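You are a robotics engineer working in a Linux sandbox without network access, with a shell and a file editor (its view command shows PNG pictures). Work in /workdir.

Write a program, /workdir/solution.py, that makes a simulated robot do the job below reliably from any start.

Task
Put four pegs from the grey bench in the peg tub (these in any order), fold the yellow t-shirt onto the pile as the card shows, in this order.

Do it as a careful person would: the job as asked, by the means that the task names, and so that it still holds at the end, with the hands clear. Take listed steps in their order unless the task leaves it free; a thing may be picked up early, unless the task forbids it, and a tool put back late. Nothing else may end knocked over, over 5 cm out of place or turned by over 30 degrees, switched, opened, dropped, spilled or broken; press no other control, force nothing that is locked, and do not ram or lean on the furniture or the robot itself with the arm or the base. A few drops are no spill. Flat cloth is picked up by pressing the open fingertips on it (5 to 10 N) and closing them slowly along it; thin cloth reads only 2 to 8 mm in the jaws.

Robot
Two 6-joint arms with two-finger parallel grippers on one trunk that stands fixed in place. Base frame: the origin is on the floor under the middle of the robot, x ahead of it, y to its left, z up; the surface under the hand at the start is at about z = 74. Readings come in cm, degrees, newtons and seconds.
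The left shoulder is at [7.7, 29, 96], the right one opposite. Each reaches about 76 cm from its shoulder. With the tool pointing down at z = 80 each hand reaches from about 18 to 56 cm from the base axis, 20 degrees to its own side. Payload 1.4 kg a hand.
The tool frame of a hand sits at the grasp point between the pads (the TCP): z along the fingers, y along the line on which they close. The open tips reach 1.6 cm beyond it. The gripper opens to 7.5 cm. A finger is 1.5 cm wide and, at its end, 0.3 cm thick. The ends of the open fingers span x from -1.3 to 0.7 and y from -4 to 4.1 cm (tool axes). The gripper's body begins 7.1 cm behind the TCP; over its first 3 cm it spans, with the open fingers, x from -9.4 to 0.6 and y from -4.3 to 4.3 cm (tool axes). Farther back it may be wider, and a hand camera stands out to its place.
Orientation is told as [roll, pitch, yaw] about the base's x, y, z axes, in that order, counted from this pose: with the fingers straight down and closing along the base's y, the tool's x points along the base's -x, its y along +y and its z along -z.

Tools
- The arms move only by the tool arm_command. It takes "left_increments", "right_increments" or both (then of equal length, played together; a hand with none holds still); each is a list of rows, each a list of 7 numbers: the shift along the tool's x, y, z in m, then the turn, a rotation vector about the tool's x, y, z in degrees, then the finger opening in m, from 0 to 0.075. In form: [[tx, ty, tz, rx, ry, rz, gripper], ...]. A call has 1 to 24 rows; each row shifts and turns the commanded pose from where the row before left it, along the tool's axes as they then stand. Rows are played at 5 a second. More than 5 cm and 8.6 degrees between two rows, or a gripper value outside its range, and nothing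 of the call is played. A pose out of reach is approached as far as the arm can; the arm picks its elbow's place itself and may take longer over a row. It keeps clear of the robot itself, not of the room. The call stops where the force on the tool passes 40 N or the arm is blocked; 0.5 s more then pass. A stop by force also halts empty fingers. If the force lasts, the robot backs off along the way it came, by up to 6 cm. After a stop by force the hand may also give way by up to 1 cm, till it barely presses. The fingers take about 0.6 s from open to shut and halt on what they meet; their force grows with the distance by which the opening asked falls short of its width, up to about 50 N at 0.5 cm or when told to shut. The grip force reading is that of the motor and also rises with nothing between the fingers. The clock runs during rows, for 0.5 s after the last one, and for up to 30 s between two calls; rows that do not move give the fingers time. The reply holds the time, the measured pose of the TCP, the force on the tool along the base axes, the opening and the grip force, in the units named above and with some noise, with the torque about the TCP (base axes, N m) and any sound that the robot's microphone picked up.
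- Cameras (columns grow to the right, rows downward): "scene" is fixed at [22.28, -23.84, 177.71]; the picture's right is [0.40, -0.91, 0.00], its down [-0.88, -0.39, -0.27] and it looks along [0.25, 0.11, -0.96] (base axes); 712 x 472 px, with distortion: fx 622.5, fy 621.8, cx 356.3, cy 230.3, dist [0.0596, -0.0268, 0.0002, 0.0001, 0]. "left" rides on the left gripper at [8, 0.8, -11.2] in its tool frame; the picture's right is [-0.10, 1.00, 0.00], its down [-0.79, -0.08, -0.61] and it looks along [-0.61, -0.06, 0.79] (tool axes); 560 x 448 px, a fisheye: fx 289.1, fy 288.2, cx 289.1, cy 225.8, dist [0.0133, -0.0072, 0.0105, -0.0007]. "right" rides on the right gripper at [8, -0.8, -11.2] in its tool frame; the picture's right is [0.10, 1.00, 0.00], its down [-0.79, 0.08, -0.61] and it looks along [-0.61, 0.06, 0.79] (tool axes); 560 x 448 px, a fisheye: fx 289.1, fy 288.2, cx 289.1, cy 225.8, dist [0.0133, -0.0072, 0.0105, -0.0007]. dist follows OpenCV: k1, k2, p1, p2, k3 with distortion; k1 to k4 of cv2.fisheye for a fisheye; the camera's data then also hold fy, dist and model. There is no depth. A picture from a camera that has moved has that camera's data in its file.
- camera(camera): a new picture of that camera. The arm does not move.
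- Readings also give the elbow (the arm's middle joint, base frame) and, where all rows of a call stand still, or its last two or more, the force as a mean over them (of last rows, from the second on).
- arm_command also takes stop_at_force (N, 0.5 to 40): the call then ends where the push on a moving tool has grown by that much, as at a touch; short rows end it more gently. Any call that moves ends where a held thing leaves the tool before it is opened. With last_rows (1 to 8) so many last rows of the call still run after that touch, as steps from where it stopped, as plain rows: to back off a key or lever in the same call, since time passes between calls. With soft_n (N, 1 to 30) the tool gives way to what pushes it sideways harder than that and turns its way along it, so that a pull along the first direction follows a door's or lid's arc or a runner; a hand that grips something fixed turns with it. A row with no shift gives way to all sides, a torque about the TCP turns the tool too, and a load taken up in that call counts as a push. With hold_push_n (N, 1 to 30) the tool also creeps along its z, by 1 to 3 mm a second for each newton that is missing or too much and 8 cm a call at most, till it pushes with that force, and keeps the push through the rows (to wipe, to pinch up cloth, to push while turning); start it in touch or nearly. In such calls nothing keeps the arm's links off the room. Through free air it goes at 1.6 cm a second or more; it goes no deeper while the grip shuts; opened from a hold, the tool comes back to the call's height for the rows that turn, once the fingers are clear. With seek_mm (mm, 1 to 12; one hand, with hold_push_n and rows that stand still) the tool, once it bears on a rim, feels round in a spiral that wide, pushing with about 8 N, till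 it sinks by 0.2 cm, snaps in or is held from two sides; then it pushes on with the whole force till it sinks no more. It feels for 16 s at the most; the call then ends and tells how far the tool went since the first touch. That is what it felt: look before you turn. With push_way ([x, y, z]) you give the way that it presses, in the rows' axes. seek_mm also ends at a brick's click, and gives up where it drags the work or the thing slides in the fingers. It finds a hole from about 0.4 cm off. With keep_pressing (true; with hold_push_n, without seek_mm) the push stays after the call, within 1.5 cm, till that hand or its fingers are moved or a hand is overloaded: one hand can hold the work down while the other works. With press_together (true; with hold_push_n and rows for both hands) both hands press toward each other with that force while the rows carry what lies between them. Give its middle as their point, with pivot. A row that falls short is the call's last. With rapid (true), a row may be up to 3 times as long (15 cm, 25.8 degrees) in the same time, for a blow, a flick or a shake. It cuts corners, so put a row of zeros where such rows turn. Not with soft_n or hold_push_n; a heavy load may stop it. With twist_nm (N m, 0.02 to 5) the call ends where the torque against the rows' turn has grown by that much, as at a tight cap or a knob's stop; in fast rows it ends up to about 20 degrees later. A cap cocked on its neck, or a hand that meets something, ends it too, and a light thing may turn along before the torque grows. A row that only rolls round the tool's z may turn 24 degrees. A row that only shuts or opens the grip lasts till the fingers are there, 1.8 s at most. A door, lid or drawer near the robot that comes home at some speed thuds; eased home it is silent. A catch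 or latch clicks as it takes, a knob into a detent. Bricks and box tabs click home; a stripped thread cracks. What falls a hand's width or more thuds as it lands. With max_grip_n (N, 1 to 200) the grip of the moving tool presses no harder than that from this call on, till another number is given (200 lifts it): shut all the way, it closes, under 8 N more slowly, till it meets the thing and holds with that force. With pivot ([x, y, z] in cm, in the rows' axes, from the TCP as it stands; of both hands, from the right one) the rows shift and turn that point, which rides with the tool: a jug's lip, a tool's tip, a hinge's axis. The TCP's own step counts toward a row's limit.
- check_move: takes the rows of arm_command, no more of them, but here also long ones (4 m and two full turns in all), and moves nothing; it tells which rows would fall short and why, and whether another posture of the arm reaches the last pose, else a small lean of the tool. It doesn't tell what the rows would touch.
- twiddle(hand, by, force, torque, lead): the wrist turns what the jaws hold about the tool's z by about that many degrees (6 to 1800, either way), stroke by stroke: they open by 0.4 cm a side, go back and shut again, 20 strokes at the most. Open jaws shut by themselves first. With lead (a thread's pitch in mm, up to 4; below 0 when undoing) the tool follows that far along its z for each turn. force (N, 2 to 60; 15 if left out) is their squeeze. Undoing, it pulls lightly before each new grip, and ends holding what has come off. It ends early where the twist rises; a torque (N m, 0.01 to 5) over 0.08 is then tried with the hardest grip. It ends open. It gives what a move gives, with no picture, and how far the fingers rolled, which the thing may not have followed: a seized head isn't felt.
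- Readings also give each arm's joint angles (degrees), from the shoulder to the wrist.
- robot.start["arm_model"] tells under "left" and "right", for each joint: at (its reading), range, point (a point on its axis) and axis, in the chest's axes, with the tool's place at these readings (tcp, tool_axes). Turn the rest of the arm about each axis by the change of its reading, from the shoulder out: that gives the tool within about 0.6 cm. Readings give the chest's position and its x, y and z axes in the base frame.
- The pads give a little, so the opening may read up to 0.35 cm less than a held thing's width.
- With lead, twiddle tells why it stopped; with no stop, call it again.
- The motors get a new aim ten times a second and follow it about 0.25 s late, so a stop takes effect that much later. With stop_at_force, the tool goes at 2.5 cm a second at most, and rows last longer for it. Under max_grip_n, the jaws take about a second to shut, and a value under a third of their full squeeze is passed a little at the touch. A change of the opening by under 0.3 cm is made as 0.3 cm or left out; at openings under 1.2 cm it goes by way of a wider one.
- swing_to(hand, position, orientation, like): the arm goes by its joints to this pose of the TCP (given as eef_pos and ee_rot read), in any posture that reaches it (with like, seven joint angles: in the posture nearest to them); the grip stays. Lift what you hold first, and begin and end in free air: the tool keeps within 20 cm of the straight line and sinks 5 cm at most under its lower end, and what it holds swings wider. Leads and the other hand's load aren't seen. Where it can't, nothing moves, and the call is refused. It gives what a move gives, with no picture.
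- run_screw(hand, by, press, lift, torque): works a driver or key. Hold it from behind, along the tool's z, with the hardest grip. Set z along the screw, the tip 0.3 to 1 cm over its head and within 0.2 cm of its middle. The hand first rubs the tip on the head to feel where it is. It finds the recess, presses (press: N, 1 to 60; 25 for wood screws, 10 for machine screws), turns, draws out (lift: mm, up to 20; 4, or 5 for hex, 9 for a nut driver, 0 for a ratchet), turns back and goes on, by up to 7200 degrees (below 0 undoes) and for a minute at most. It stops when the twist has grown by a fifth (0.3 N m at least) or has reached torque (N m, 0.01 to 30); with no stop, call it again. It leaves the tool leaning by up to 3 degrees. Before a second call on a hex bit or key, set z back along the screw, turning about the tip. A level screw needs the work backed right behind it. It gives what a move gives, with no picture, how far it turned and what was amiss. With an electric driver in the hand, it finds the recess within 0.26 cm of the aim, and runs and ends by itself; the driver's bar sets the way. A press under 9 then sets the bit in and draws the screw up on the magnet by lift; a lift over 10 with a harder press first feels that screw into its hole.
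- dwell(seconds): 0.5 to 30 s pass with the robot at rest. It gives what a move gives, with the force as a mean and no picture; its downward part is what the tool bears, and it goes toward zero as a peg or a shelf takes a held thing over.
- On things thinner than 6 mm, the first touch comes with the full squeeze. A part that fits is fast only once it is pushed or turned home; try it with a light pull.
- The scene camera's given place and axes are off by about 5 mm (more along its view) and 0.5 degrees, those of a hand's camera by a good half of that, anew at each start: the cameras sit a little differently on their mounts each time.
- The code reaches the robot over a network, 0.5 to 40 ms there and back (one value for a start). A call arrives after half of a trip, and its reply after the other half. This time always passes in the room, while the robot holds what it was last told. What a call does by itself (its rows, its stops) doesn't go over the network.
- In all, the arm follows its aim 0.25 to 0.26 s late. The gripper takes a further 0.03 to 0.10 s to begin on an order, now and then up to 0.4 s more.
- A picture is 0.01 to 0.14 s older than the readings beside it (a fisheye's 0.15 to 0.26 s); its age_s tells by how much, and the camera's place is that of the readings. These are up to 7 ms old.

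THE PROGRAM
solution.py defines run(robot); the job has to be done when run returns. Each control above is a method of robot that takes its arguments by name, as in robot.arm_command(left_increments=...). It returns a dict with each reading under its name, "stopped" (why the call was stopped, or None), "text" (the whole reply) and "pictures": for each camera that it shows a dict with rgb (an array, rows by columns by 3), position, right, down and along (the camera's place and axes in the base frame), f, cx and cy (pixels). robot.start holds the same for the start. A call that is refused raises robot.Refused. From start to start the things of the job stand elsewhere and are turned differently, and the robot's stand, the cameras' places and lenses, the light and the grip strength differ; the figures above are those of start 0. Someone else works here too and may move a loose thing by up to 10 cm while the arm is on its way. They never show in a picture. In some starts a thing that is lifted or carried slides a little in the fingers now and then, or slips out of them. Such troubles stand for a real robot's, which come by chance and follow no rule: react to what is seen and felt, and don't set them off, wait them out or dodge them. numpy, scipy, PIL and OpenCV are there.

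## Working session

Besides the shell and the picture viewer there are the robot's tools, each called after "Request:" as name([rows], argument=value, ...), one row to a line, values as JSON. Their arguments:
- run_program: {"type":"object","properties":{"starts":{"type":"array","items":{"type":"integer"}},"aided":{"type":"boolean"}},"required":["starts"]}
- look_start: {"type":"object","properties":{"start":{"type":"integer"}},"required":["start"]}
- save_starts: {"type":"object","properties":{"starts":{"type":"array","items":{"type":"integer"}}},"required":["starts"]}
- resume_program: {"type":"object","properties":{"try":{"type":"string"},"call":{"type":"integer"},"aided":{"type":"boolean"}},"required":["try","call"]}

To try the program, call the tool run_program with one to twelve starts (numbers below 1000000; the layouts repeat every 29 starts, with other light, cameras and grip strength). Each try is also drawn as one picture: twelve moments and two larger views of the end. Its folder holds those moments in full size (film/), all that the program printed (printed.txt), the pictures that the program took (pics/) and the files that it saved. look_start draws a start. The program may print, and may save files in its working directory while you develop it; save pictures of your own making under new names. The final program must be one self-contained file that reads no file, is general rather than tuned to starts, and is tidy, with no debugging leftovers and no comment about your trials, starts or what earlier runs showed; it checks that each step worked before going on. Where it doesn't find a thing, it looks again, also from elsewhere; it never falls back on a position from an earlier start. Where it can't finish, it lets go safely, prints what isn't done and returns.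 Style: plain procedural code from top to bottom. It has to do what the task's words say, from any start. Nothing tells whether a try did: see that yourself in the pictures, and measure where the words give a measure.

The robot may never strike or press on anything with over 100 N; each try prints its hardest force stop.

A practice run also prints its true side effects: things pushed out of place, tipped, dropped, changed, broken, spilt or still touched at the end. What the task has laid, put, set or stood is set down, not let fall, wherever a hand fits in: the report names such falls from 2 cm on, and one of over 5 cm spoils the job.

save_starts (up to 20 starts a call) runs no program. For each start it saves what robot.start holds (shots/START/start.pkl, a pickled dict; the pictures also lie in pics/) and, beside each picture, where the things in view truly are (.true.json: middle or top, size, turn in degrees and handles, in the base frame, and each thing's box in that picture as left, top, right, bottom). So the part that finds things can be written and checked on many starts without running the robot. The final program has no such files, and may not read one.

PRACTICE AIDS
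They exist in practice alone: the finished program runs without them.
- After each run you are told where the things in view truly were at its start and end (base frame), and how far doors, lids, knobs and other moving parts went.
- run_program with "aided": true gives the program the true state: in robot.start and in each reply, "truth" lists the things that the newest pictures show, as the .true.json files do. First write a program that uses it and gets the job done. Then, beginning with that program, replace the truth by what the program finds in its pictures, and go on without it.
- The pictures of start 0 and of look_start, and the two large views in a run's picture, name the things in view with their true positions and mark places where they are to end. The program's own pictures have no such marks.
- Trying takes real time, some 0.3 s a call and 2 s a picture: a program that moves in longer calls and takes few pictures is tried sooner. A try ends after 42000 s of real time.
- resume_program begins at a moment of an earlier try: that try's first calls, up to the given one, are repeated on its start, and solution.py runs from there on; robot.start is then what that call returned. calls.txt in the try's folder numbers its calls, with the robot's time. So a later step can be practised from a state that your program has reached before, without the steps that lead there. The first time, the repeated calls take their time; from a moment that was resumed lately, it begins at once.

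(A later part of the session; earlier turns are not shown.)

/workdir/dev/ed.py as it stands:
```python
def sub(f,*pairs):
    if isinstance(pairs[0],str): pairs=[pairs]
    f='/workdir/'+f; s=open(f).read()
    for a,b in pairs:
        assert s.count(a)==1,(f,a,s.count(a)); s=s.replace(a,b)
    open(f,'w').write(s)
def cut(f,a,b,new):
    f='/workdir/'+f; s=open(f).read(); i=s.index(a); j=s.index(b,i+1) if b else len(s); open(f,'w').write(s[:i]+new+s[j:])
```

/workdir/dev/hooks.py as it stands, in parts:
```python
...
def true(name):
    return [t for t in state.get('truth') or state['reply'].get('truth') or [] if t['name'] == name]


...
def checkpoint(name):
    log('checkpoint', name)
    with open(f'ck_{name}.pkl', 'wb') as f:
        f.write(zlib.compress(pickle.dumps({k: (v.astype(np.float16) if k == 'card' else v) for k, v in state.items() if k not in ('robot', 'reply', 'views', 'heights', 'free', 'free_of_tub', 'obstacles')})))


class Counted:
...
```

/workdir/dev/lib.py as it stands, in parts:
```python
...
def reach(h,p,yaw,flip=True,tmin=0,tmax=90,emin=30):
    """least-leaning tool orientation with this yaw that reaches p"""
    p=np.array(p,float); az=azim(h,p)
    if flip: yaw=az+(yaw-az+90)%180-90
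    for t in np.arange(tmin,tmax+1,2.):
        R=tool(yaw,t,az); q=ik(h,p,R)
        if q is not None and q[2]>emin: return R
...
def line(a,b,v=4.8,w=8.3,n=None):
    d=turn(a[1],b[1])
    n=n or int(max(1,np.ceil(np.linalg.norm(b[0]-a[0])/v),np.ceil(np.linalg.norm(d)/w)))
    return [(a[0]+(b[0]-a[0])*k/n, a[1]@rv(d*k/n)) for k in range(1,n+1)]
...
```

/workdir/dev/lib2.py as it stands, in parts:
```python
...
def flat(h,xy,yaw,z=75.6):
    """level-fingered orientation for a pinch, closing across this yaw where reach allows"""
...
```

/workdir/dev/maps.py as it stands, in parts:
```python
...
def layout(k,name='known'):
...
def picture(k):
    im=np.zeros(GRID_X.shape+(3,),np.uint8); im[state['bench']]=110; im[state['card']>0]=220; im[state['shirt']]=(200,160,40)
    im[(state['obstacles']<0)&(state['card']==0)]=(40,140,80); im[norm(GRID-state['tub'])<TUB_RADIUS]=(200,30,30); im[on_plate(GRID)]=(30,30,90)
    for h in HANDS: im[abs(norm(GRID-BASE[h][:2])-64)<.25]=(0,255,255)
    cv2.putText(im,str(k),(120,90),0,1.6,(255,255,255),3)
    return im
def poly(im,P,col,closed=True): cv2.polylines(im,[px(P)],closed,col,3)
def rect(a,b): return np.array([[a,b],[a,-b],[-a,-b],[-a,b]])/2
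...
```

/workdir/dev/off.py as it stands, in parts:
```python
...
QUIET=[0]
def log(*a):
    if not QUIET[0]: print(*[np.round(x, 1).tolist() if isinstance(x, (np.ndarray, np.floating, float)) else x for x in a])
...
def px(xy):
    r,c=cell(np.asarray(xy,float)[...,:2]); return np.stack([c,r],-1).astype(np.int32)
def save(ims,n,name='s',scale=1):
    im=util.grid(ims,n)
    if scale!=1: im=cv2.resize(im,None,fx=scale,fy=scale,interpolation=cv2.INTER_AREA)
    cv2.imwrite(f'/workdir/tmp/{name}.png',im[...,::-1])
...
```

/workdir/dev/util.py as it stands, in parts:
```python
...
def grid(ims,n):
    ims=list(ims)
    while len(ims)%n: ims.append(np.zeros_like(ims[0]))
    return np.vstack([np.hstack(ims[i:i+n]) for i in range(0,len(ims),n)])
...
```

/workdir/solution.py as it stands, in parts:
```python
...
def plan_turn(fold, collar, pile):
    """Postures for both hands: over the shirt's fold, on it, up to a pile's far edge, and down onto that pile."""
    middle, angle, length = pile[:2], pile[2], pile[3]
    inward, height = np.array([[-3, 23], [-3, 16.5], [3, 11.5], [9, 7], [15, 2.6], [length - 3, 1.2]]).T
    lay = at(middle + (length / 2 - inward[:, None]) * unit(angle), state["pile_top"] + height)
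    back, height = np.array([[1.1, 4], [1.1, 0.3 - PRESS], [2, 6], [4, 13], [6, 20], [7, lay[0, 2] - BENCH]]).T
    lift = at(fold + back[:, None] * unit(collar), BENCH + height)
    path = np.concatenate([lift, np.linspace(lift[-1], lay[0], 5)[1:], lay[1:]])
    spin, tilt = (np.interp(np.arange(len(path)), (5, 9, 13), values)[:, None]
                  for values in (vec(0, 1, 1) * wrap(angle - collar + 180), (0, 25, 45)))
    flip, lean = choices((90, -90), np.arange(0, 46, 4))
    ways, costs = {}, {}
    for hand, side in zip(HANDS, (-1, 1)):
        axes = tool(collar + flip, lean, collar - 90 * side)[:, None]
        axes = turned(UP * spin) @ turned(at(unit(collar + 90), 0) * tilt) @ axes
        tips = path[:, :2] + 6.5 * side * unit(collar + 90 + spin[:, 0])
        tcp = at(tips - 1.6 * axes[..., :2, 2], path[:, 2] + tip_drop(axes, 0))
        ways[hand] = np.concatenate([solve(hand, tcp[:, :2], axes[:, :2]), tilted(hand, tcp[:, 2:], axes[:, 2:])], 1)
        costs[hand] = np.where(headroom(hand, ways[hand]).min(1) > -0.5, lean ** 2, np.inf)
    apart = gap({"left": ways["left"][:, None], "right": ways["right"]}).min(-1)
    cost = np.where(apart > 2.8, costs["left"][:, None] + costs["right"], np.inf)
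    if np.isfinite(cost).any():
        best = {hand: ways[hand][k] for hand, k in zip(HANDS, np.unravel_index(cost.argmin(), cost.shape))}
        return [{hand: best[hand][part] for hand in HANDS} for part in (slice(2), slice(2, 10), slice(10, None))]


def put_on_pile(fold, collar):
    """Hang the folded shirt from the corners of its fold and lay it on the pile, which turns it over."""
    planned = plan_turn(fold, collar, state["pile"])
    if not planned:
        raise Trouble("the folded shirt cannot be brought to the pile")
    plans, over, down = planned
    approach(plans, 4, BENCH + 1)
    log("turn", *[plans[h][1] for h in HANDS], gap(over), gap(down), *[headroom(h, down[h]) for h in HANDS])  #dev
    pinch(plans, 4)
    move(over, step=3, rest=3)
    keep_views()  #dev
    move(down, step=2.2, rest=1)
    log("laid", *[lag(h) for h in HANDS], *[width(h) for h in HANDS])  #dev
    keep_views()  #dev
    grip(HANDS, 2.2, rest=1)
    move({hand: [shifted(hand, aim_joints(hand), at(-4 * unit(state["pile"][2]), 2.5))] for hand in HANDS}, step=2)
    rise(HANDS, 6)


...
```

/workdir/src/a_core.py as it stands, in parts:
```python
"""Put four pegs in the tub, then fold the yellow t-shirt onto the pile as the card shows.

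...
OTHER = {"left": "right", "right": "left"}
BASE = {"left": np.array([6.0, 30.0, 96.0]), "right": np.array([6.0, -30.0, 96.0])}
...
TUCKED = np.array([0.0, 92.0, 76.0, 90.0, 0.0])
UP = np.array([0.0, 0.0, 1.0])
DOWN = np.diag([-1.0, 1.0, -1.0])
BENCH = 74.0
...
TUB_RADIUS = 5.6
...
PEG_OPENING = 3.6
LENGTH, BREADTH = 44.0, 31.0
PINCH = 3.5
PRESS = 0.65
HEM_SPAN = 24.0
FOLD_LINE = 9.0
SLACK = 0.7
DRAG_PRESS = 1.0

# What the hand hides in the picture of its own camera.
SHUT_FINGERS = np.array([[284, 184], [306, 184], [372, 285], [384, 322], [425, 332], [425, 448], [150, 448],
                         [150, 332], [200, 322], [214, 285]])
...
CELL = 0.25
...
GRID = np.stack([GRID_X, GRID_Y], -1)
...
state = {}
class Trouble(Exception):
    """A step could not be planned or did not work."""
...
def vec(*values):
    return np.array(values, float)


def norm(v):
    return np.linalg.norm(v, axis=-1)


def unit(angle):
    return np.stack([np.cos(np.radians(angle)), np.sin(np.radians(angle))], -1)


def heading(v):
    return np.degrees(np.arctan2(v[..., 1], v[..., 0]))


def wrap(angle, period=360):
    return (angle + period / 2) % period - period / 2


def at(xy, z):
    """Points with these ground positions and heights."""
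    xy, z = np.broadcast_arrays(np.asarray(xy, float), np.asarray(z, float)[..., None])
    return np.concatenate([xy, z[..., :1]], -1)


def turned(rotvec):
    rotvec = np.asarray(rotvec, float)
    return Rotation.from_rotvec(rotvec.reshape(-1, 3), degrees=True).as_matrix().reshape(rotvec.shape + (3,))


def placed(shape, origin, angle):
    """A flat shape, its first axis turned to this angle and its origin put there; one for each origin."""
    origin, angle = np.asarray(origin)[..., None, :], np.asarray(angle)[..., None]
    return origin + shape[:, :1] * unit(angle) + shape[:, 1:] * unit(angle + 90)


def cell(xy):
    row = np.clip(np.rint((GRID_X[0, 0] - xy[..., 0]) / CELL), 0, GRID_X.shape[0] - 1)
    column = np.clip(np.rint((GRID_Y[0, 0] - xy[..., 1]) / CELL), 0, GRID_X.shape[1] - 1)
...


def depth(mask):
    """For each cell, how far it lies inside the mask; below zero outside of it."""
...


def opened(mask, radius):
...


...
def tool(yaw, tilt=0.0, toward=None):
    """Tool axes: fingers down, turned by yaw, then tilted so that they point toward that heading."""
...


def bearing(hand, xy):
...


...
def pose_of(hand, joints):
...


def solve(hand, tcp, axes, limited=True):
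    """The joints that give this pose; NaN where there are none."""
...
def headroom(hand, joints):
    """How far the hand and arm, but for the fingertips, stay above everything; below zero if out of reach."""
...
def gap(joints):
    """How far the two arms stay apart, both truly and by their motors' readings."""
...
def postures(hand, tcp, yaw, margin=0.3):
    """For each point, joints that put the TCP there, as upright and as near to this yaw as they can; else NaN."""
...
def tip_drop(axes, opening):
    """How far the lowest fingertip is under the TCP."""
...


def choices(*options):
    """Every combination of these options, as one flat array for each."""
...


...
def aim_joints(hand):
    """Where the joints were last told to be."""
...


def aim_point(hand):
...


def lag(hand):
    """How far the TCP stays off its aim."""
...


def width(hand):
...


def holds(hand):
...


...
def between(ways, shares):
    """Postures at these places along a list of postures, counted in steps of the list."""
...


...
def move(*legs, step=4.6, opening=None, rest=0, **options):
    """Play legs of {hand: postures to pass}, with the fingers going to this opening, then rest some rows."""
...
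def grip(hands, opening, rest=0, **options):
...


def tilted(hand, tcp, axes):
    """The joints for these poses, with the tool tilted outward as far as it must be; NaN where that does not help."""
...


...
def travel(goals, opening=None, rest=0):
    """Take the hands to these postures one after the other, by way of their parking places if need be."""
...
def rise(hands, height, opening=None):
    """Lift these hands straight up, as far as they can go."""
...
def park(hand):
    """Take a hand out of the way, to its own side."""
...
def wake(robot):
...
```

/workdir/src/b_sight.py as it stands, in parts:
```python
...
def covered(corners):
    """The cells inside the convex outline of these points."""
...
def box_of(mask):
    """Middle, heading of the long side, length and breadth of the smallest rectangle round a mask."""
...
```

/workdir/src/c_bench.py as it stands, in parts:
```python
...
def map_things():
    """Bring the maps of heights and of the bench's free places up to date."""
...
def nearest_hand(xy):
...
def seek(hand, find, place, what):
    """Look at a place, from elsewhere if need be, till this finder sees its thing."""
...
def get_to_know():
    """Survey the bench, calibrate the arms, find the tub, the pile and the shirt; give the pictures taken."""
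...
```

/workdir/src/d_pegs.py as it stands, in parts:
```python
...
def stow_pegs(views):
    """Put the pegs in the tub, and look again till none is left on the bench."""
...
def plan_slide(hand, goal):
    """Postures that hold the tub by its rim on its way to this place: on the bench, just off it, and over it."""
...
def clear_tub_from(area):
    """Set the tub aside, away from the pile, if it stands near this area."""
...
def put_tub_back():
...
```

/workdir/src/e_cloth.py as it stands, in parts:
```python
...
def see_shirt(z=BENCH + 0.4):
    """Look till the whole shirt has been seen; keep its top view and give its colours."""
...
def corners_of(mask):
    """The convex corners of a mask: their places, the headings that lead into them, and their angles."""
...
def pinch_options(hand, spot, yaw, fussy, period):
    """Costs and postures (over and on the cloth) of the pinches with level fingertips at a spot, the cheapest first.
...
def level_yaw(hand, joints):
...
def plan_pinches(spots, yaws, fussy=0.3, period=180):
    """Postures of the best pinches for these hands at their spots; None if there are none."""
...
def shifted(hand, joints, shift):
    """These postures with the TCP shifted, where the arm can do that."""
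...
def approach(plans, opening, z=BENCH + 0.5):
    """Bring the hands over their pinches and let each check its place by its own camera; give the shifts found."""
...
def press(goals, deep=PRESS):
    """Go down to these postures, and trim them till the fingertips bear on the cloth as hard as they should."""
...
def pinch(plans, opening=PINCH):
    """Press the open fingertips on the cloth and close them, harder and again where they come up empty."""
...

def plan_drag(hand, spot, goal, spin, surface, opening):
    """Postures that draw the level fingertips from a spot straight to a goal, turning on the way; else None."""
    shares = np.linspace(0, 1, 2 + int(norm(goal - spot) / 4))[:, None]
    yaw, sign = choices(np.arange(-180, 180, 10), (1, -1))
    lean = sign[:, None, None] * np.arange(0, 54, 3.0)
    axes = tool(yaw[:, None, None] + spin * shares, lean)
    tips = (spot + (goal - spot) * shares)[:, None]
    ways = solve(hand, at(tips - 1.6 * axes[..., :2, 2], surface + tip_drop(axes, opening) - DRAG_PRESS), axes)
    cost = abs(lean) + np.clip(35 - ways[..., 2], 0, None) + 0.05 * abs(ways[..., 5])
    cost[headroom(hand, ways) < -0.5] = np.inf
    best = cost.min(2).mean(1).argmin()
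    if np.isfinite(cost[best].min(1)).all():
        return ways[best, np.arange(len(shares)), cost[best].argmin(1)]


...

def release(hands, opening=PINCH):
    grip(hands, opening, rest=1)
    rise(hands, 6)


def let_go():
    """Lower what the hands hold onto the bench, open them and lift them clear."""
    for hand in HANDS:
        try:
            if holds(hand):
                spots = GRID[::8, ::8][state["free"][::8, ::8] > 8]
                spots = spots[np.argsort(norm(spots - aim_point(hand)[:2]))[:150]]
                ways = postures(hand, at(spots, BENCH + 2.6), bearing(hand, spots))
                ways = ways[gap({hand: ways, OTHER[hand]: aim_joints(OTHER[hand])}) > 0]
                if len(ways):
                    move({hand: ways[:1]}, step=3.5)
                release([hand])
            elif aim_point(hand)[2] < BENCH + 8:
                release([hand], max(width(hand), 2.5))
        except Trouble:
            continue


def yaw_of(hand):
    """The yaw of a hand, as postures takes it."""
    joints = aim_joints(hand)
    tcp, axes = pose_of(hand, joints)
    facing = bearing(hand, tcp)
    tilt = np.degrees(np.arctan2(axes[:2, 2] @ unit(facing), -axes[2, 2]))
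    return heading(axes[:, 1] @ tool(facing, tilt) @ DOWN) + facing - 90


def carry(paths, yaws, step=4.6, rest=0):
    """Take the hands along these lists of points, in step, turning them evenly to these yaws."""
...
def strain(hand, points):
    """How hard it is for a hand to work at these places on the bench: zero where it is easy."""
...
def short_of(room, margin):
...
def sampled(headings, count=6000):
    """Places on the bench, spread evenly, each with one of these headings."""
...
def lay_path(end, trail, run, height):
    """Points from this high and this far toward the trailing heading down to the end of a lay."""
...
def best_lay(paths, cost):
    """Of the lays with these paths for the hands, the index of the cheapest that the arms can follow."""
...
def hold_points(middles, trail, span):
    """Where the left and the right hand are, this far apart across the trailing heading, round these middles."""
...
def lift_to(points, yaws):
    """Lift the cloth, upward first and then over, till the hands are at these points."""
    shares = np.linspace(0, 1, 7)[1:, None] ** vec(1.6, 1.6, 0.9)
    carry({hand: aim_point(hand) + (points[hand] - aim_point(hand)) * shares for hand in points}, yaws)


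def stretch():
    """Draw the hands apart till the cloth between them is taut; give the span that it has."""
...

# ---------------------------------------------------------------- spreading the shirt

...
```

```bash
cd /workdir && sed -n 1,200p dev/y2.py | cut -c1-220 | tail -60; ls runs/022_start12/pics | tail -24 | grep png | tr '\n' ' '; tail -12 runs/022_start12/log.txt | cut -c1-250
```

```text
def tell(tag):
    view = next(views_of("right", state["pile"][:2], ((100, 0, 0), (104, 0, 0))))
    found = find_pile(view)
    if found is not None: state["pile"] = found
    map_things()
    log(tag, state["pile"], *[(np.round(t['centre'], 1).tolist(), t['yaw']) for n in ('folded green t-shirt', 'folded blue t-shirt') for t in true(n)])


def run(robot):
    restore(robot, '/workdir/runs/016_start12/ck_pegs.pkl')
    try:
        tell('start')
        for deep, shift, spin in ((0.35, (-2, 8), 0), (0.7, (-2, 8), 0), (0.5, (-2, 6), 15)):
            spot = state["pile"][:2]
            axes = tool(bearing("right", spot), np.arange(0, 40, 3.))
            ways = solve("right", at(spot - 1.6 * axes[:, :2, 2], state["pile_top"] + tip_drop(axes, 7.4) - deep), axes)
            down = ways[~np.isnan(ways[:, 0])][1]
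            travel({"right": raised("right", down, 4)}, opening=7.4)
            press({"right": down}, deep)
            tcp, axes = pose_of("right", aim_joints("right"))
            k = np.linspace(0, 1, 5)[1:, None]
            move({"right": tilted("right", tcp + at(shift, 0) * k, turned(UP * spin * k) @ axes)}, step=1.5, rest=2)
            log('dragged', lag("right"), state['reply']['right_wrist_force'])
            rise(["right"], 6)
            state["pile"] = state["pile"] + np.r_[shift, 0, 0, 0]
            tell('after')
        for far in (10, 12):
            middle, angle = state["pile"][:2], state["pile"][2]
            spot = middle + 11 * unit(angle + 90)
            path = spot + np.linspace(0, far + 2, 6)[:, None] * unit(angle - 90)
            axes = tool(angle - 90, 20)
            ways = tilted("right", at(path - 1.6 * axes[:2, 2], BENCH + 0.5 + tip_drop(axes, 7.4)), np.broadcast_to(axes, (6, 3, 3)))
            log('push', ways[0], ways[-1])
            travel({"right": raised("right", ways[0], 6)}, opening=7.4)
            move({"right": ways[:1]}, {"right": ways[1:]}, step=1.5, rest=1)
            log('pushed', lag("right"), state['reply']['right_wrist_force'])
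            move({"right": ways[-2:-1]})
            rise(["right"], 6)
            state["pile"] = state["pile"] + np.r_[far * unit(angle - 90), 0, 0, 0]
            tell('after')
    except Exception:
        log(traceback.format_exc())
948_left.png 951_left.png 954_left.png 958_right.png 961_right.png 972_left.png 975_left.png 978_left.png 981_left.png 984_left.png 994_left.png 997_left.png 245:1235/1558 press [0.1,0.0,0.4] [0.7,0.4,0.5]
246:1236/1592 shut 0.3 0.3
247:1241/1688 landed [0.4,-0.4,0.1] [0.2,0.4,0.3] 0.3 0.3
256:1253/1744 seen 11 area 285 0.2 78.4
256:1253/1744 edges [[-0.0,-8.8,-9.2,-9.2,-9.2,-9.2,-0.0,-0.0],[0.0,9.8,10.5,10.5,10.8,10.2,0.0,0.0]] [[24.2,24.5,23.8,25.0,24.8],[38.5,38.5,38.2,38.5,38.5]]
256:1253/1744 checkpoint hem
261:1263/1752 shifts [-0.5,0.5,0.0]
263:1266/1761 press [0.2,0.2,0.4]
264:1271/1834 shut 0.6
264:1271/1834 packet [43.0,55.0,77.5,46.4,87.2,112.9] -70.0
270:1284/1998 laid [0.7,0.2,-0.0] [-34.7,73.4,29.2,74.4,89.8,37.5]
278:1292/2030 seen 12 area 302 0.3 83.9
```

```bash
cd /workdir && tail -45 runs/022_start12/solution.py | cut -c1-200; python3 - <<'E'
import sys,glob,cv2,numpy as np
sys.path.insert(0,'/workdir/dev'); import util
F=sorted(glob.glob('/workdir/runs/022_start12/pics/*.png'),key=lambda f:int(f.split('/')[-1].split('_')[0]))
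print([f.split('/')[-1] for f in F[-8:]])
ims=[cv2.resize(cv2.imread(f),(560,448)) for f in F][-6:]
cv2.imwrite('/workdir/tmp/s.png',util.grid(ims,3))
E
```

```text
    saved = pickle.loads(zlib.decompress(open(path, 'rb').read()))
    state.update({k: v for k, v in saved.items() if k not in ('aim', 'opening', 'kept', 'truth')}); state['card'] = state['card'].astype(float); state['heap'] = 0
    map_things()
    row = lambda h: [[0, 0, -0.01, 0, 0, 0, round(state['opening'][h] / 100, 4) * (width(h) > 1.2)]] * 2
    state['reply'] = state['robot'].arm_command(left_increments=row('left'), right_increments=row('right'), stop_at_force=0.5)
    log('resync', state['reply']['stopped'])
    state['aim'] = {hand: read_pose(hand) for hand in HANDS}
    state['opening'] = {h: min(width(h), 7.5) * (width(h) > 1.2) for h in HANDS}
    log('lag', lag('left'), lag('right'))


def keep_views():
    state['robot'].camera(camera='scene')
    state['robot'].camera(camera='right')


def run(robot):
    restore(robot, '/workdir/runs/016_start12/ck_pegs.pkl')
    try:
        state["shirt"] = norm(GRID - (45, 8)) < 5
        see_shirt()
        hem, collar = middle_line(vec(66, 8), 180); log('line', hem, collar)
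        park('left')
        drag({'right': placed(vec(17, 12)[None], hem, collar)[0]}, collar, {'right': vec(2, 4, 6)[:, None] * unit(collar + 90)})
        see_shirt()
        hem, collar = middle_line(hem, collar); log('line', hem, collar)
        for side in (1, -1):
            for _ in range(2):
                if reach_of(hem, collar, side, np.arange(28, 37.0)).max() < 22:
                    free_sleeve(hem, collar, side)
                    see_shirt(); log('edges', edges(hem, collar, np.arange(2, 40, 6.)))
                    hem, collar = middle_line(hem, collar); log('line', hem, collar)
        for side, (station, line) in itertools.product((1, -1), ((31, 9), (2, 8))):
            fold_edge(hem, collar, side, station, line)
            see_shirt(); log('edges', edges(hem, collar, np.arange(2, 40, 6.)))
        checkpoint('sides')
        fold_hem(hem, collar)
        see_shirt(BENCH + 1); log('edges', edges(hem, collar, np.arange(22, 44, 3.)), ends(hem, collar, np.arange(-8, 9, 4.)))
        checkpoint('hem')
        put_on_pile(hem + ends(hem, collar, np.arange(-4, 5.))[0].mean() * unit(collar), collar)
        state["shirt"] = norm(GRID - state["pile"][:2]) < 5
        see_shirt(state["pile_top"] + 1)
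    except Exception:
        log(traceback.format_exc())
    pickle.dump(state.get("views"), open("views.pkl", "wb"))
['1034_right.png', '1045_left.png', '1048_left.png', '1053_right.png', '1060_scene.png', '1061_right.png', '1067_right.png', '1070_right.png']
```

View /workdir/tmp/s.png

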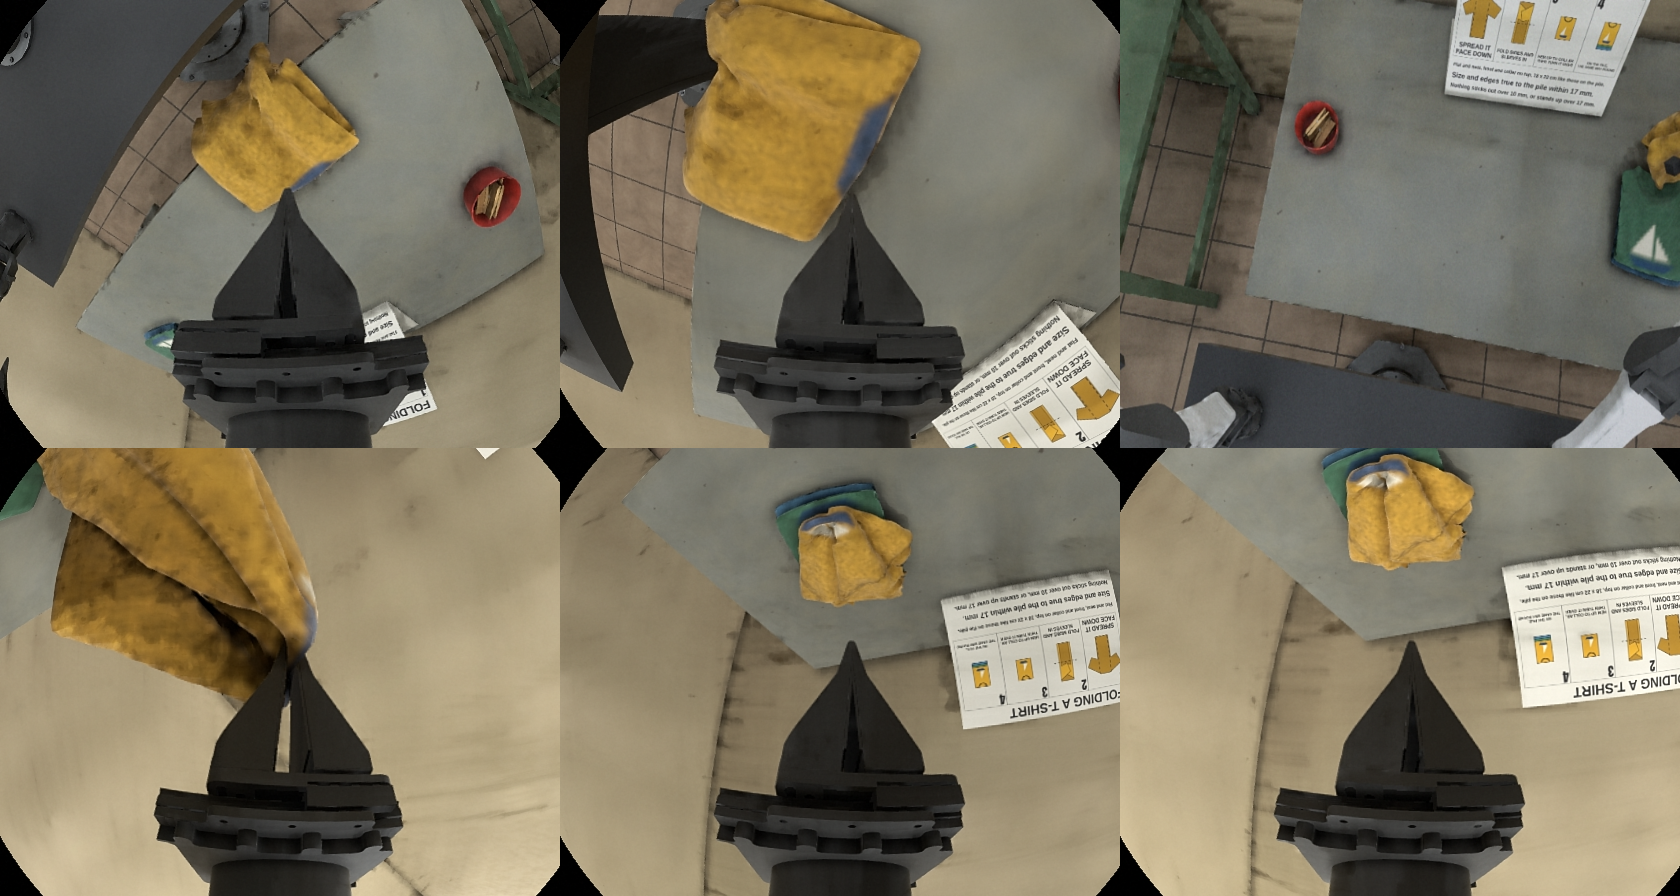

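```bash
cd /workdir && cp -r src tmp/src_before_full && python3 - <<'E'
import sys; sys.path.insert(0,'/workdir/dev')
from ed import *
sub('src/a_core.py',('LENGTH, BREADTH = 44.0, 31.0\n','LENGTH, BREADTH = 43.5, 30.6\n'),('HEM_SPAN = 24.0\nFOLD_LINE = 9.0\n','HEM_SPAN = 26.0\nHEM_SHIFT = 37.0\nSTRIP = 16.6\n'))
cut('src/e_cloth.py','def let_go():','def yaw_of(','')
cut('src/e_cloth.py','def plan_drag(','def release(','')
cut('src/e_cloth.py','# ---------------------------------------------------------------- spreading',None,'''def plan_strip(hand, trails):
    """A path for one hand that lays what hangs from it as a strip toward one of these headings, both ends in reach."""
    end, trail = sampled(trails)
    strip = placed(np.stack(choices(np.linspace(0, 48, 7), (-5, 5)), 1), end, trail)
    tips = end, end + 46 * unit(trail)
    room = state["free"][cell(strip)]
    cost = short_of(room, 5).sum(1) - 0.05 * np.minimum(room.min(1), 12) + 0.03 * abs(wrap(trail - 90, 180))
    cost += np.min([strain("left", left) + strain("right", right) for left, right in (tips, tips[::-1])], 0)
    paths = lay_path(end, trail, 52, 53)
    best = best_lay({hand: paths}, cost)
    log("strip", hand, end[best], trail[best], cost[best])  #dev
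    return paths[best]


def lay_strip(hand, path):
    lift_to({hand: path[0]}, {hand: bearing(hand, path[0])})
    carry({hand: path[1:]}, {hand: bearing(hand, path[-1])})
    release([hand])
    state.update(shirt=norm(GRID - path[4, :2]) < 5, held=path[-1:, :2])


def let_go():
    """Free the hands: lay down what hangs from them, open them and lift them clear."""
    for _ in range(4):
        hanging = [hand for hand in HANDS if holds(hand) and aim_point(hand)[2] > BENCH + 4][-1:]
        try:
            for hand in HANDS:
                if hand not in hanging and (holds(hand) or aim_point(hand)[2] < BENCH + 8):
                    release([hand], max(width(hand), 2.5))
            for hand in hanging:
                park(OTHER[hand])
                lay_strip(hand, plan_strip(hand, ALL_ROUND))
            return
        except Trouble as trouble:
            log("trouble letting go", trouble)  #dev
            continue


# ---------------------------------------------------------------- spreading the shirt

def plan_spread():
    """Where to spread the shirt for folding: the middle of its hem and the heading of its collar."""
    hem, collar = sampled(np.arange(150, 231, 2.5), 60000)

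    def points(*marks):
        return placed(vec(*marks, *(vec(*marks) * (1, -1))), hem, collar)

    body, sleeves, neck = points((0, 0), (0, 15.5), (14, 15.5)), points((26, 18), (33, 19)), points((LENGTH, 6))
    cost = 3 * short_of(state["free_of_tub"][cell(np.concatenate([body, sleeves], 1))], 2).sum(1)
    cost += 0.4 * short_of(state["free_of_tub"][cell(neck)], 2).sum(1) + 0.05 * abs(collar - 180)
    cost += 0.5 * short_of(state["obstacles"][cell(points((26, 22), (34, 24)))], 4).sum(1)
    cost += 2 * short_of(sleeves[:, 1::2, 0], 22).sum(1) + 0.3 * short_of(neck[..., 0], 21).sum(1)
    for hand, corner in zip(HANDS[::-1], np.swapaxes(points((1.4, 6)), 0, 1)):
        far = norm(corner - BASE[hand][:2])
        cost += 0.015 * short_of(-far, -56) ** 2 + 3 * short_of(-far, -66)
    best = cost.argmin()
    log("spread at", hem[best], collar[best], cost[best])  #dev
    return hem[best], collar[best]


def brink_from(place, way):
    """How far the bench goes on from this place toward this heading."""
    return np.argmin(depth(state["bench"])[cell(place + np.arange(0, 70, 0.5)[:, None] * unit(way))] > 0) / 2


def plan_hem_lay():
    """Middles between the hands that lower the hanging shirt before the bench and draw it up over the edge."""
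    hem, collar = state["spread"]
    brink = brink_from(hem, collar)
    hang = min(brink + 4, (hem[0] - 18.5) / -unit(collar)[0])
    low = 17 if hang > brink + 1.5 else hang - 3
    along, height = np.array([[hang, 49], [hang, (49 + low) / 2], [hang - 0.5, low], [hang - 7, 0.7 * low],
                              [brink * 0.65, 0.47 * low], [brink * 0.35, 0.3 * low], [1.5, 2.3]]).T
    return at(hem + along[:, None] * unit(collar), BENCH + height), collar


def plan_lay(span):
    """Middles between the hands that lay out what hangs between them, all of it within reach; and where it trails."""
    end, trail = sampled(np.r_[-60:61:5.0, 120:241:5.0])
    sheet = np.stack(choices(np.linspace(0, 35, 5), np.linspace(-1, 1, 5)), 1)
    sheet[:, 1] *= np.interp(sheet[:, 0], (0, 35), (span / 2 + 2, 17))
    sheet = placed(sheet, end, trail)
    cost = short_of(state["free"][cell(sheet)], 3.5).sum(1) + 0.02 * abs(wrap(trail, 180))
    for middles, width_there in ((end, span), (end + 33 * unit(trail), 24)):
        for hand, points in hold_points(at(middles, 0)[:, None], trail, width_there).items():
            cost += strain(hand, points[:, 0, :2])
    middles = lay_path(end, trail, 38, 39)
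    best = best_lay(hold_points(middles, trail, span), cost)
    log("lay two", span, end[best], trail[best], cost[best])  #dev
    return middles[best], trail[best]


def smooth_out(yaw):
    """Set both pinches down and open them outward, so that the fingertips draw the pleats flat."""
    spots = {hand: aim_point(hand)[:2] + 1.6 * pose_of(hand, aim_joints(hand))[1][:2, 2] for hand in HANDS}
    landings = plan_pinches(spots, dict.fromkeys(HANDS, yaw), fussy=2, period=360)
    if landings:
        move({hand: [shifted(hand, landings[hand][1], 0.2 * UP)] for hand in HANDS}, step=2, rest=1)
        apart = at(2.2 * unit(heading(spots["left"] - spots["right"])), 0)
        move({hand: [shifted(hand, aim_joints(hand), side * apart)] for hand, side in zip(HANDS, (1, -1))},
             step=0.8, opening=PINCH, rest=1)


def lay_by_two(plans, likely_hem):
    """Hang the shirt from two pinches, draw it taut and lay it out: in its place for folding if they hold the hem."""
    span = norm(pose_of("left", plans["left"][1])[0] - pose_of("right", plans["right"][1])[0])
    middles, trail = plan_hem_lay() if likely_hem else plan_lay(max(span, 40))
    approach(plans, PINCH)
    pinch(plans)
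    hang = hold_points(middles, trail, max(span - 4, 20))
    lift_to({hand: hang[hand][0] for hand in HANDS}, dict.fromkeys(HANDS, wrap(trail, 180)))
    span = stretch()
    by_hem = abs(span - HEM_SPAN) < 3.7
    log("taut", span, by_hem)  #dev
    middles, trail = plan_hem_lay() if by_hem else plan_lay(span)
    paths, yaws = hold_points(middles, trail, span), dict.fromkeys(HANDS, wrap(trail, 180))
    lift_to({hand: paths[hand][0] for hand in HANDS}, yaws)
    carry({hand: paths[hand][1:] for hand in HANDS}, yaws, step=3.2 if by_hem else 4.6)
    if by_hem:
        smooth_out(wrap(trail, 180))
    release(HANDS)
    state["shirt"] = norm(GRID - middles[-1, :2] - 18 * unit(trail)) < 5
    state["held"] = np.array([paths[hand][-1, :2] for hand in HANDS])
    return by_hem


def lay_by_one(places, inward, trails):
    """Lay the shirt as a strip from the first of these corners that can be pinched, if possible by a single layer."""
    tried = 0
    for place, way, trail in zip(places, inward, trails):
        spot = place + 2.3 * unit(way)
        options = {hand: pinch_options(hand, spot, way, 0.2, 180) for hand in HANDS}
        hand = min(HANDS, key=lambda hand: options[hand][0].min(initial=np.inf))
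        if not len(options[hand][0]):
            continue
        plans, path = {hand: options[hand][1][0]}, plan_strip(hand, trail)
        park(OTHER[hand])
        approach(plans, PINCH)
        pinch(plans)
        tried += 1
        if width(hand) < 0.6 or tried == min(len(places), 2):
            lay_strip(hand, path)
            return
        release([hand])
    raise Trouble("no corner of the shirt could be pinched")


def find_hem():
    """The two corners of the hem and the heading from it toward the collar, if the hem lies open."""
    places, _, _ = corners_of(state["shirt"])
    inside = depth(state["shirt"])
    best = 0, None
    for first, second in itertools.permutations(places, 2):
        span, middle, collar = norm(second - first), (first + second) / 2, heading(second - first) + 90
        if BREADTH - 6 < span < BREADTH + 3:
            edge = np.stack(choices(0, np.linspace(-0.5, 0.5, 13) * span), 1)
            sides = [np.stack(choices(np.arange(2, 15, 2), side * span / 2), 1) for side in (-1, 1)]
            edge, *sides = (abs(inside[cell(placed(line, middle, collar))]) for line in (edge, *sides))
            filled = inside[cell(middle + 9 * unit(collar))] > 6
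            score = 4 - edge.max() - min(side.mean() for side in sides) - 0.4 * max(side.mean() for side in sides)
            if filled and score > best[0]:
                best = score, (np.array([first, second]), collar)
    log("hem", best[0])  #dev
    return best[1]


def shows_print(colours, hem, collar):
    """Whether the print shows on the chest of a shirt with the middle of its hem here."""
    along, across = ((GRID - hem) @ unit(collar + turn) for turn in (0, 90))
    chest = (along > 15) & (along < 26) & (abs(across) < 8) & (depth(state["shirt"]) > 1.5)
    return (chest & (colours[..., 2] > colours[..., 0])).sum() * CELL ** 2 > 5


def lies_flat(hem, collar):
    """Whether the shirt covers its whole shape, as far as that is on the bench, with both sleeves out."""
    shape = np.vstack([np.stack(choices(np.arange(2, 35, 2), np.arange(-14, 15, 2)), 1),
                       [[32, 16.3], [32, -16.3], [38.5, 0], [39, 6], [39, -6]]])
    where = cell(placed(shape, hem, collar))
    along, across = ((GRID[state["shirt"]] - hem) @ unit(collar + turn) for turn in (0, 90))
    stray = (along < -3) | (along < 20) & (abs(across) > 17.5) | (along > LENGTH + 3)
    log("flat", shape[~state["shirt"][where] & state["bench"][where]][:6], stray.sum())  #dev
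    return (state["shirt"][where] | ~state["bench"][where]).all() and stray.sum() * CELL ** 2 < 2


def plan_hem_pinches(corners, collar, face_up):
    """Pinches at the hem's corners from which it is laid face down: None if the hands would have to cross."""
    spots = corners + 1.9 * unit(heading(corners[::-1] - corners)) + unit(collar)
    spots = spots if face_up else spots[::-1]
    yaw = heading(spots[0] - spots[1]) - 90
    if abs(wrap(yaw)) < 115:
        return plan_pinches(dict(zip(HANDS, spots)), dict.fromkeys(HANDS, yaw), fussy=1, period=360)


def next_pair():
    """Pinches at the two corners that should open the shirt further, and whether they may be those of the hem."""
    places, inward, _ = corners_of(state["shirt"])
    held, pairs = state["held"], []
    last_span = norm(held[-1] - held[0])
    trailing = abs((places - held[0]) @ unit(heading(held[-1] - held[0]) + 90))
    for new, old in itertools.permutations(range(len(places)), 2):
        span, off = norm(places[new] - places[old]), norm(held - places[old]).min()
        if len(held) == 1 and span > 40:
            pairs.append((span, new, old, False))
        elif last_span > 37 and min(trailing[[new, old]]) > 22 and 23 < span < 34:
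            pairs.append((100 + trailing[[new, old]].sum(), new, old, True))
        elif len(held) == 2 and trailing[new] > 12 and off < 8 and span > 20:
            pairs.append((trailing[new] - 0.3 * off + span * (-0.3 if 29 < last_span < 37 else 0.3), new, old, False))
    for _, new, old, likely_hem in sorted(pairs, reverse=True)[:6]:
        order = sorted((new, old), key=lambda k: -places[k, 1])
        plans = plan_pinches(dict(zip(HANDS, places[order] + 2.3 * unit(inward[order]))), dict(zip(HANDS, inward[order])))
        if plans:
            log("pair", places[order], likely_hem)  #dev
            return plans, likely_hem


def lay_by_a_corner(attempt):
    """Lay the shirt from the corner that trailed last time, or else from a sharp and near one."""
    places, inward, angles = corners_of(state["shirt"])
    cost = angles + norm(places) + 5 * np.minimum(strain("left", places), strain("right", places))
    if len(state["held"]):
        cost -= 5 * norm(places[:, None] - state["held"]).min(1)
    elif attempt:
        cost += 40 * np.random.default_rng(attempt).random(len(cost))
    order = np.argsort(cost)
    lay_by_one(places[order], inward[order], itertools.repeat(ALL_ROUND))


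def spread_shirt():
    """Open the shirt, corner by corner, till it lies flat and face down; give the middle of its hem and its heading."""
    state["held"] = np.zeros((0, 2))
    by_hem, hem_lays, walks = False, 0, 0
    for attempt in range(30):
        colours = see_shirt()
        if by_hem:
            hem, collar = middle_line(*state["spread"], {1: BREADTH / 2, -1: BREADTH / 2})
            if lies_flat(hem, collar) and not shows_print(colours, hem, collar):
                return hem, collar
        hem_lays, by_hem = hem_lays + 1 if by_hem else 0, False
        try:
            found, pair = find_hem(), None
            if found:
                corners, collar = found
                face_up = shows_print(colours, corners.mean(0), collar)
                plans = plan_hem_pinches(corners, collar, face_up)
                if not plans and not face_up and len(state["held"]) == 2 and abs(wrap(collar)) < 90:
                    plans = plan_hem_pinches(corners, collar, True)
                log("face up", face_up, collar, bool(plans))  #dev
                if plans and hem_lays < 3:
                    by_hem, walks = lay_by_two(plans, True), 0
                    continue
                if face_up or hem_lays:
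                    trails = [way * (1 if face_up else -1) + np.arange(-30, 31, 5.0) for way in (-90, 90)]
                    lay_by_one(corners, (collar - 45, collar + 45), trails)
                    walks = 0
                    continue
            if len(state["held"]) and walks < 5:
                pair = next_pair()
            if pair:
                by_hem, walks = lay_by_two(*pair), walks + 1
            else:
                lay_by_a_corner(attempt)
                walks = 0
        except Trouble as trouble:
            log("trouble", trouble)  #dev
            state["held"] = np.zeros((0, 2))
            let_go()
    raise Trouble("the shirt could not be spread")


''')
sub('src/a_core.py','UP = np.array','ALL_ROUND = np.arange(-180, 180, 5.0)\nUP = np.array')
sub('src/e_cloth.py','''    shares = np.linspace(0, 1, 7)[1:, None] ** vec(1.6, 1.6, 0.9)
''','''    shares = np.linspace(0, 1, 7)[1:, None] ** vec(1.6, 1.6, 0.9)
''')
E
cat > src/f_fold.py <<'E'
# ---------------------------------------------------------------- folding

def edges(hem, collar, stations):
    """How far the shirt reaches to either side of its middle line, at these distances from its hem."""
    across = np.arange(-30, 30, CELL)
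    inside = state["shirt"][cell(placed(np.stack(choices(stations, across), 1), hem, collar))].reshape(len(across), -1)
    return np.stack([across[inside.argmax(0)], across[::-1][inside[::-1].argmax(0)]]) * inside.any(0)


def ends(hem, collar, places):
    """Where the shirt begins and ends along its length, at these distances from its middle line."""
    return 20 - edges(hem + 20 * unit(collar), collar + 90, places)[::-1]


def reach_of(hem, collar, side, stations):
    return side * edges(hem, collar, stations)[int(side > 0)]


def middle_line(hem, collar, halves):
    """The middle of the hem and the heading of the collar, measured from the sides that are {side: this far out}."""
    stations = np.arange(8, 24.0 if min(halves.values()) > 12 else 34.0)
    for _ in range(2):
        middles = np.mean([side * (reach_of(hem, collar, side, stations) - half) for side, half in halves.items()], 0)
        slope, offset = np.polyfit(stations, middles, 1)
        hem, collar = hem + offset * unit(collar + 90), collar + np.degrees(np.arctan(slope))
    return hem + np.median(ends(hem, collar, np.arange(-5, 6.0))[0]) * unit(collar), collar


def arc(shift, height, landing):
    """Distances and heights along an arc that ends this far above the bench."""
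    shares = np.linspace(0, 1, 13)[1:]
    return shift * (1 - np.cos(np.pi * shares)) / 2, height * np.sin(np.pi * shares) ** 1.3 + landing * shares


def plan_flap(hand, spot, way, shift, tilt):
    """Cost, pinch and postures that take an edge at a spot over in an arc, the tool tilting back toward the fold."""
    costs, plans = (values[:150] for values in pinch_options(hand, spot, way + 90, 1, 180))
    along, height = arc(shift, 0.36 * shift, 0.5)
    tilts = turned(at(unit(way + 90), 0) * np.linspace(0, tilt, len(along) + 1)[1:, None])
    axes = tilts @ pose_of(hand, plans[:, 1])[1][:, None]
    tips = spot + along[:, None] * unit(way)
    ways = tilted(hand, at(tips - 1.6 * axes[..., :2, 2], BENCH + height + tip_drop(axes, 0.3)), axes)
    forced = np.degrees(np.arccos((pose_of(hand, ways)[1][..., 2] * axes[..., 2]).sum(-1).clip(-1, 1))).max(1)
    costs = np.where(headroom(hand, ways).min(1) > -0.5, costs + forced, np.inf)
    best = np.argsort(costs)[:1]
    return costs[best].min(initial=np.inf), plans[best], ways[best]


def fold_edge(hem, collar, side, station, line, tilt):
    """Take the shirt's side, at this distance from the hem, over a fold this far from the middle line."""
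    stations = station + vec(0, 1, 2)
    for _ in range(3):
        outer = reach_of(hem, collar, side, stations).mean()
        if outer < line + 3.5:
            return
        spot = placed(vec((station, side * (outer - 1.1))), hem, collar)[0]
        shift = 2 * (max(outer, BREADTH / 2) - line) - 4.6
        options = {(hand, less): plan_flap(hand, spot, collar - 90 * side, shift, tilt - less)
                   for hand in HANDS for less in {0, tilt / 2, tilt}}
        hand, less = min(options, key=lambda option: options[option][0] + option[1])
        cost, plans, ways = options[hand, less]
        log("flap", hand, side, station, outer, line, shift, tilt - less, cost)  #dev
        if np.isinf(cost):
            raise Trouble("a fold is out of reach")
        plans = {hand: plans[0]}
        park(OTHER[hand])
        found = approach(plans, PINCH)[hand]
        pinch(plans)
        move({hand: shifted(hand, ways[0], found)}, step=3, rest=1)
        back = -pose_of(hand, aim_joints(hand))[1][:, 2]
        move({hand: [shifted(hand, aim_joints(hand), UP * (tilt - less) / 60)]}, opening=2.5, rest=1)
        move({hand: [shifted(hand, aim_joints(hand), 4 * back)]}, step=2)
        rise([hand], 5)
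        see_shirt()
        log("edges", edges(hem, collar, np.arange(2, 40, 6.0)))  #dev
    raise Trouble("a side would not stay folded")


def fold_sides(hem, collar):
    """Fold each side in, first at the hem and then by the sleeve; give the strip's middle line."""
    half, tight = STRIP / 2, 1.1
    fold_edge(hem, collar, 1, 2.5, half - 0.3, 0)
    hem, collar = middle_line(hem, collar, {-1: BREADTH / 2})
    fold_edge(hem, collar, 1, 32, half - tight, 45)
    hem, collar = middle_line(hem, collar, {-1: BREADTH / 2})
    fold_edge(hem, collar, -1, 2.5, half - 0.3, 0)
    first = np.median(reach_of(hem, collar, 1, np.arange(18, 30.0)))
    log("first", first)  #dev
    fold_edge(hem, collar, -1, 32, np.clip(STRIP - first, half - 1.5, half + 1.5) - tight, 45)
    return middle_line(hem, collar, {1: half, -1: half})


def fold_hem(hem, collar):
    """Fold the hem up to the collar by its corners, first drawing the shirt back where it lies too near the robot."""
    sides = edges(hem, collar, np.arange(1.5, 4)).mean(1) + (1.4, -1.4)
    spots = placed(np.stack([ends(hem, collar, sides)[0].clip(-1.5, 2) + 1.4, sides], 1), hem, collar)
    too_near = 24.5 - (spots + HEM_SHIFT * unit(collar))[:, 0].min()
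    draw = np.clip(max(too_near, LENGTH - 4 - brink_from(hem, collar)), 0, 9)
    along, height = arc(HEM_SHIFT, 16, 1.5)
    height[:6] = np.maximum(height, 2.1 * np.minimum(along, draw))[:6]
    path = at(short_of(draw, along)[:, None] * unit(collar), height)
    plans = plan_pinches(dict(zip(HANDS, spots)), dict(zip(HANDS, (collar + 135, collar - 135))), fussy=1)
    yaws = plans and {hand: level_yaw(hand, plans[hand][1]) + spin for hand, spin in zip(HANDS, (-70, 70))}
    landings = plans and plan_pinches(dict(zip(HANDS, spots + path[-1, :2])), yaws, 1.5, 360)
    log("hem fold", sides, spots, draw, bool(plans), bool(landings))  #dev
    if not landings:
        raise Trouble("the hem fold is out of reach")
    shares = np.linspace(0, 1, len(path) + 1)[1:, None]
    for splay in (0, 6, 12, 18, 24):
        ways = {}
        for hand, side in zip(HANDS, (-1, 1)):
            both = np.array([plans[hand][1], landings[hand][1]])
            first, last = pose_of(hand, both)[0]
            points = first + path + (last - first - at(path[-1, :2], 0)) * shares + PRESS * UP
            apart = turned(at(-side * unit(collar), 0) * splay * np.sin(np.pi * shares).clip(0, 0.6) / 0.6)
            ways[hand] = tilted(hand, points, apart @ pose_of(hand, between(both, shares[:, 0]))[1])
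        if gap(ways).min() > 2.2:
            break
    else:
        raise Trouble("the hem fold is out of reach")
    found = approach(plans, PINCH)
    pinch(plans)
    move({hand: shifted(hand, ways[hand], found[hand]) for hand in HANDS}, step=3, rest=1)
    release(HANDS)
    state["shirt"] = norm(GRID - hem - (32 - draw) * unit(collar)) < 5


def find_fold(place, collar):
    """The middle of the fold of a shirt that is folded in half about here, the heading from it, and its breadth."""
    across = np.arange(-6, 6.5, 0.5)
    for _ in range(2):
        place = place + np.median(edges(place, collar, np.arange(3, 12.0)).mean(0)) * unit(collar + 90)
        slope, offset = np.polyfit(across, ends(place, collar, across)[0], 1)
        place, collar = place + offset * unit(collar), collar - np.degrees(np.arctan(slope))
    sides = edges(place, collar, np.arange(2, 15.0))
    return place, collar, np.percentile(sides[1] - sides[0], 80)


def fold_shirt():
    """Spread the shirt and fold it to the size of those on the pile, anew if need be; give its fold and heading."""
    for attempt in range(FOLD_TRIES):
        hem, collar = spread_shirt()
        checkpoint("flat")  #dev
        try:
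            hem, collar = fold_sides(hem, collar)
            checkpoint("sides")  #dev
            fold_hem(hem, collar)
            see_shirt(BENCH + 1.2)
            fold, collar, breadth = find_fold(hem + ends(hem, collar, np.zeros(1))[0] * unit(collar), collar)
            log("packet", fold, collar, breadth, edges(fold, collar, np.arange(1, 24, 3.0)), ends(fold, collar, np.arange(-8, 9, 4.0)))  #dev
            checkpoint("hem")  #dev
            if abs(breadth - state["pile"][4]) < 2.2 or attempt == FOLD_TRIES - 1:
                return fold, collar
        except Trouble as trouble:
            log("trouble", trouble)  #dev
            let_go()
    raise Trouble("the shirt could not be folded")


E
cat > src/g_pile.py <<'E'
# ---------------------------------------------------------------- the pile

def plan_turn(fold, collar, surface, pile):
    """Postures for both hands: over the shirt's fold, on it, up to a pile's far edge, and down onto that pile."""
    middle, angle, length = pile[:2], pile[2], pile[3]
    inward, height = np.array([[-1.6, 23], [-1.6, 16.5], [4.4, 11.5], [10.4, 7], [16.4, 2.6], [length - 1.6, 1.2]]).T
    lay = at(middle + (length / 2 - inward[:, None]) * unit(angle), state["pile_top"] + height)
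    back, height = np.array([[1.1, 4], [1.1, 0.3 - PRESS], [2, 6], [4, 13], [6, 20], [7, lay[0, 2] - surface]]).T
    lift = at(fold + back[:, None] * unit(collar), surface + height)
    path = np.concatenate([lift, np.linspace(lift[-1], lay[0], 5)[1:], lay[1:]])
    ahead = angle + wrap(collar - angle, 180)
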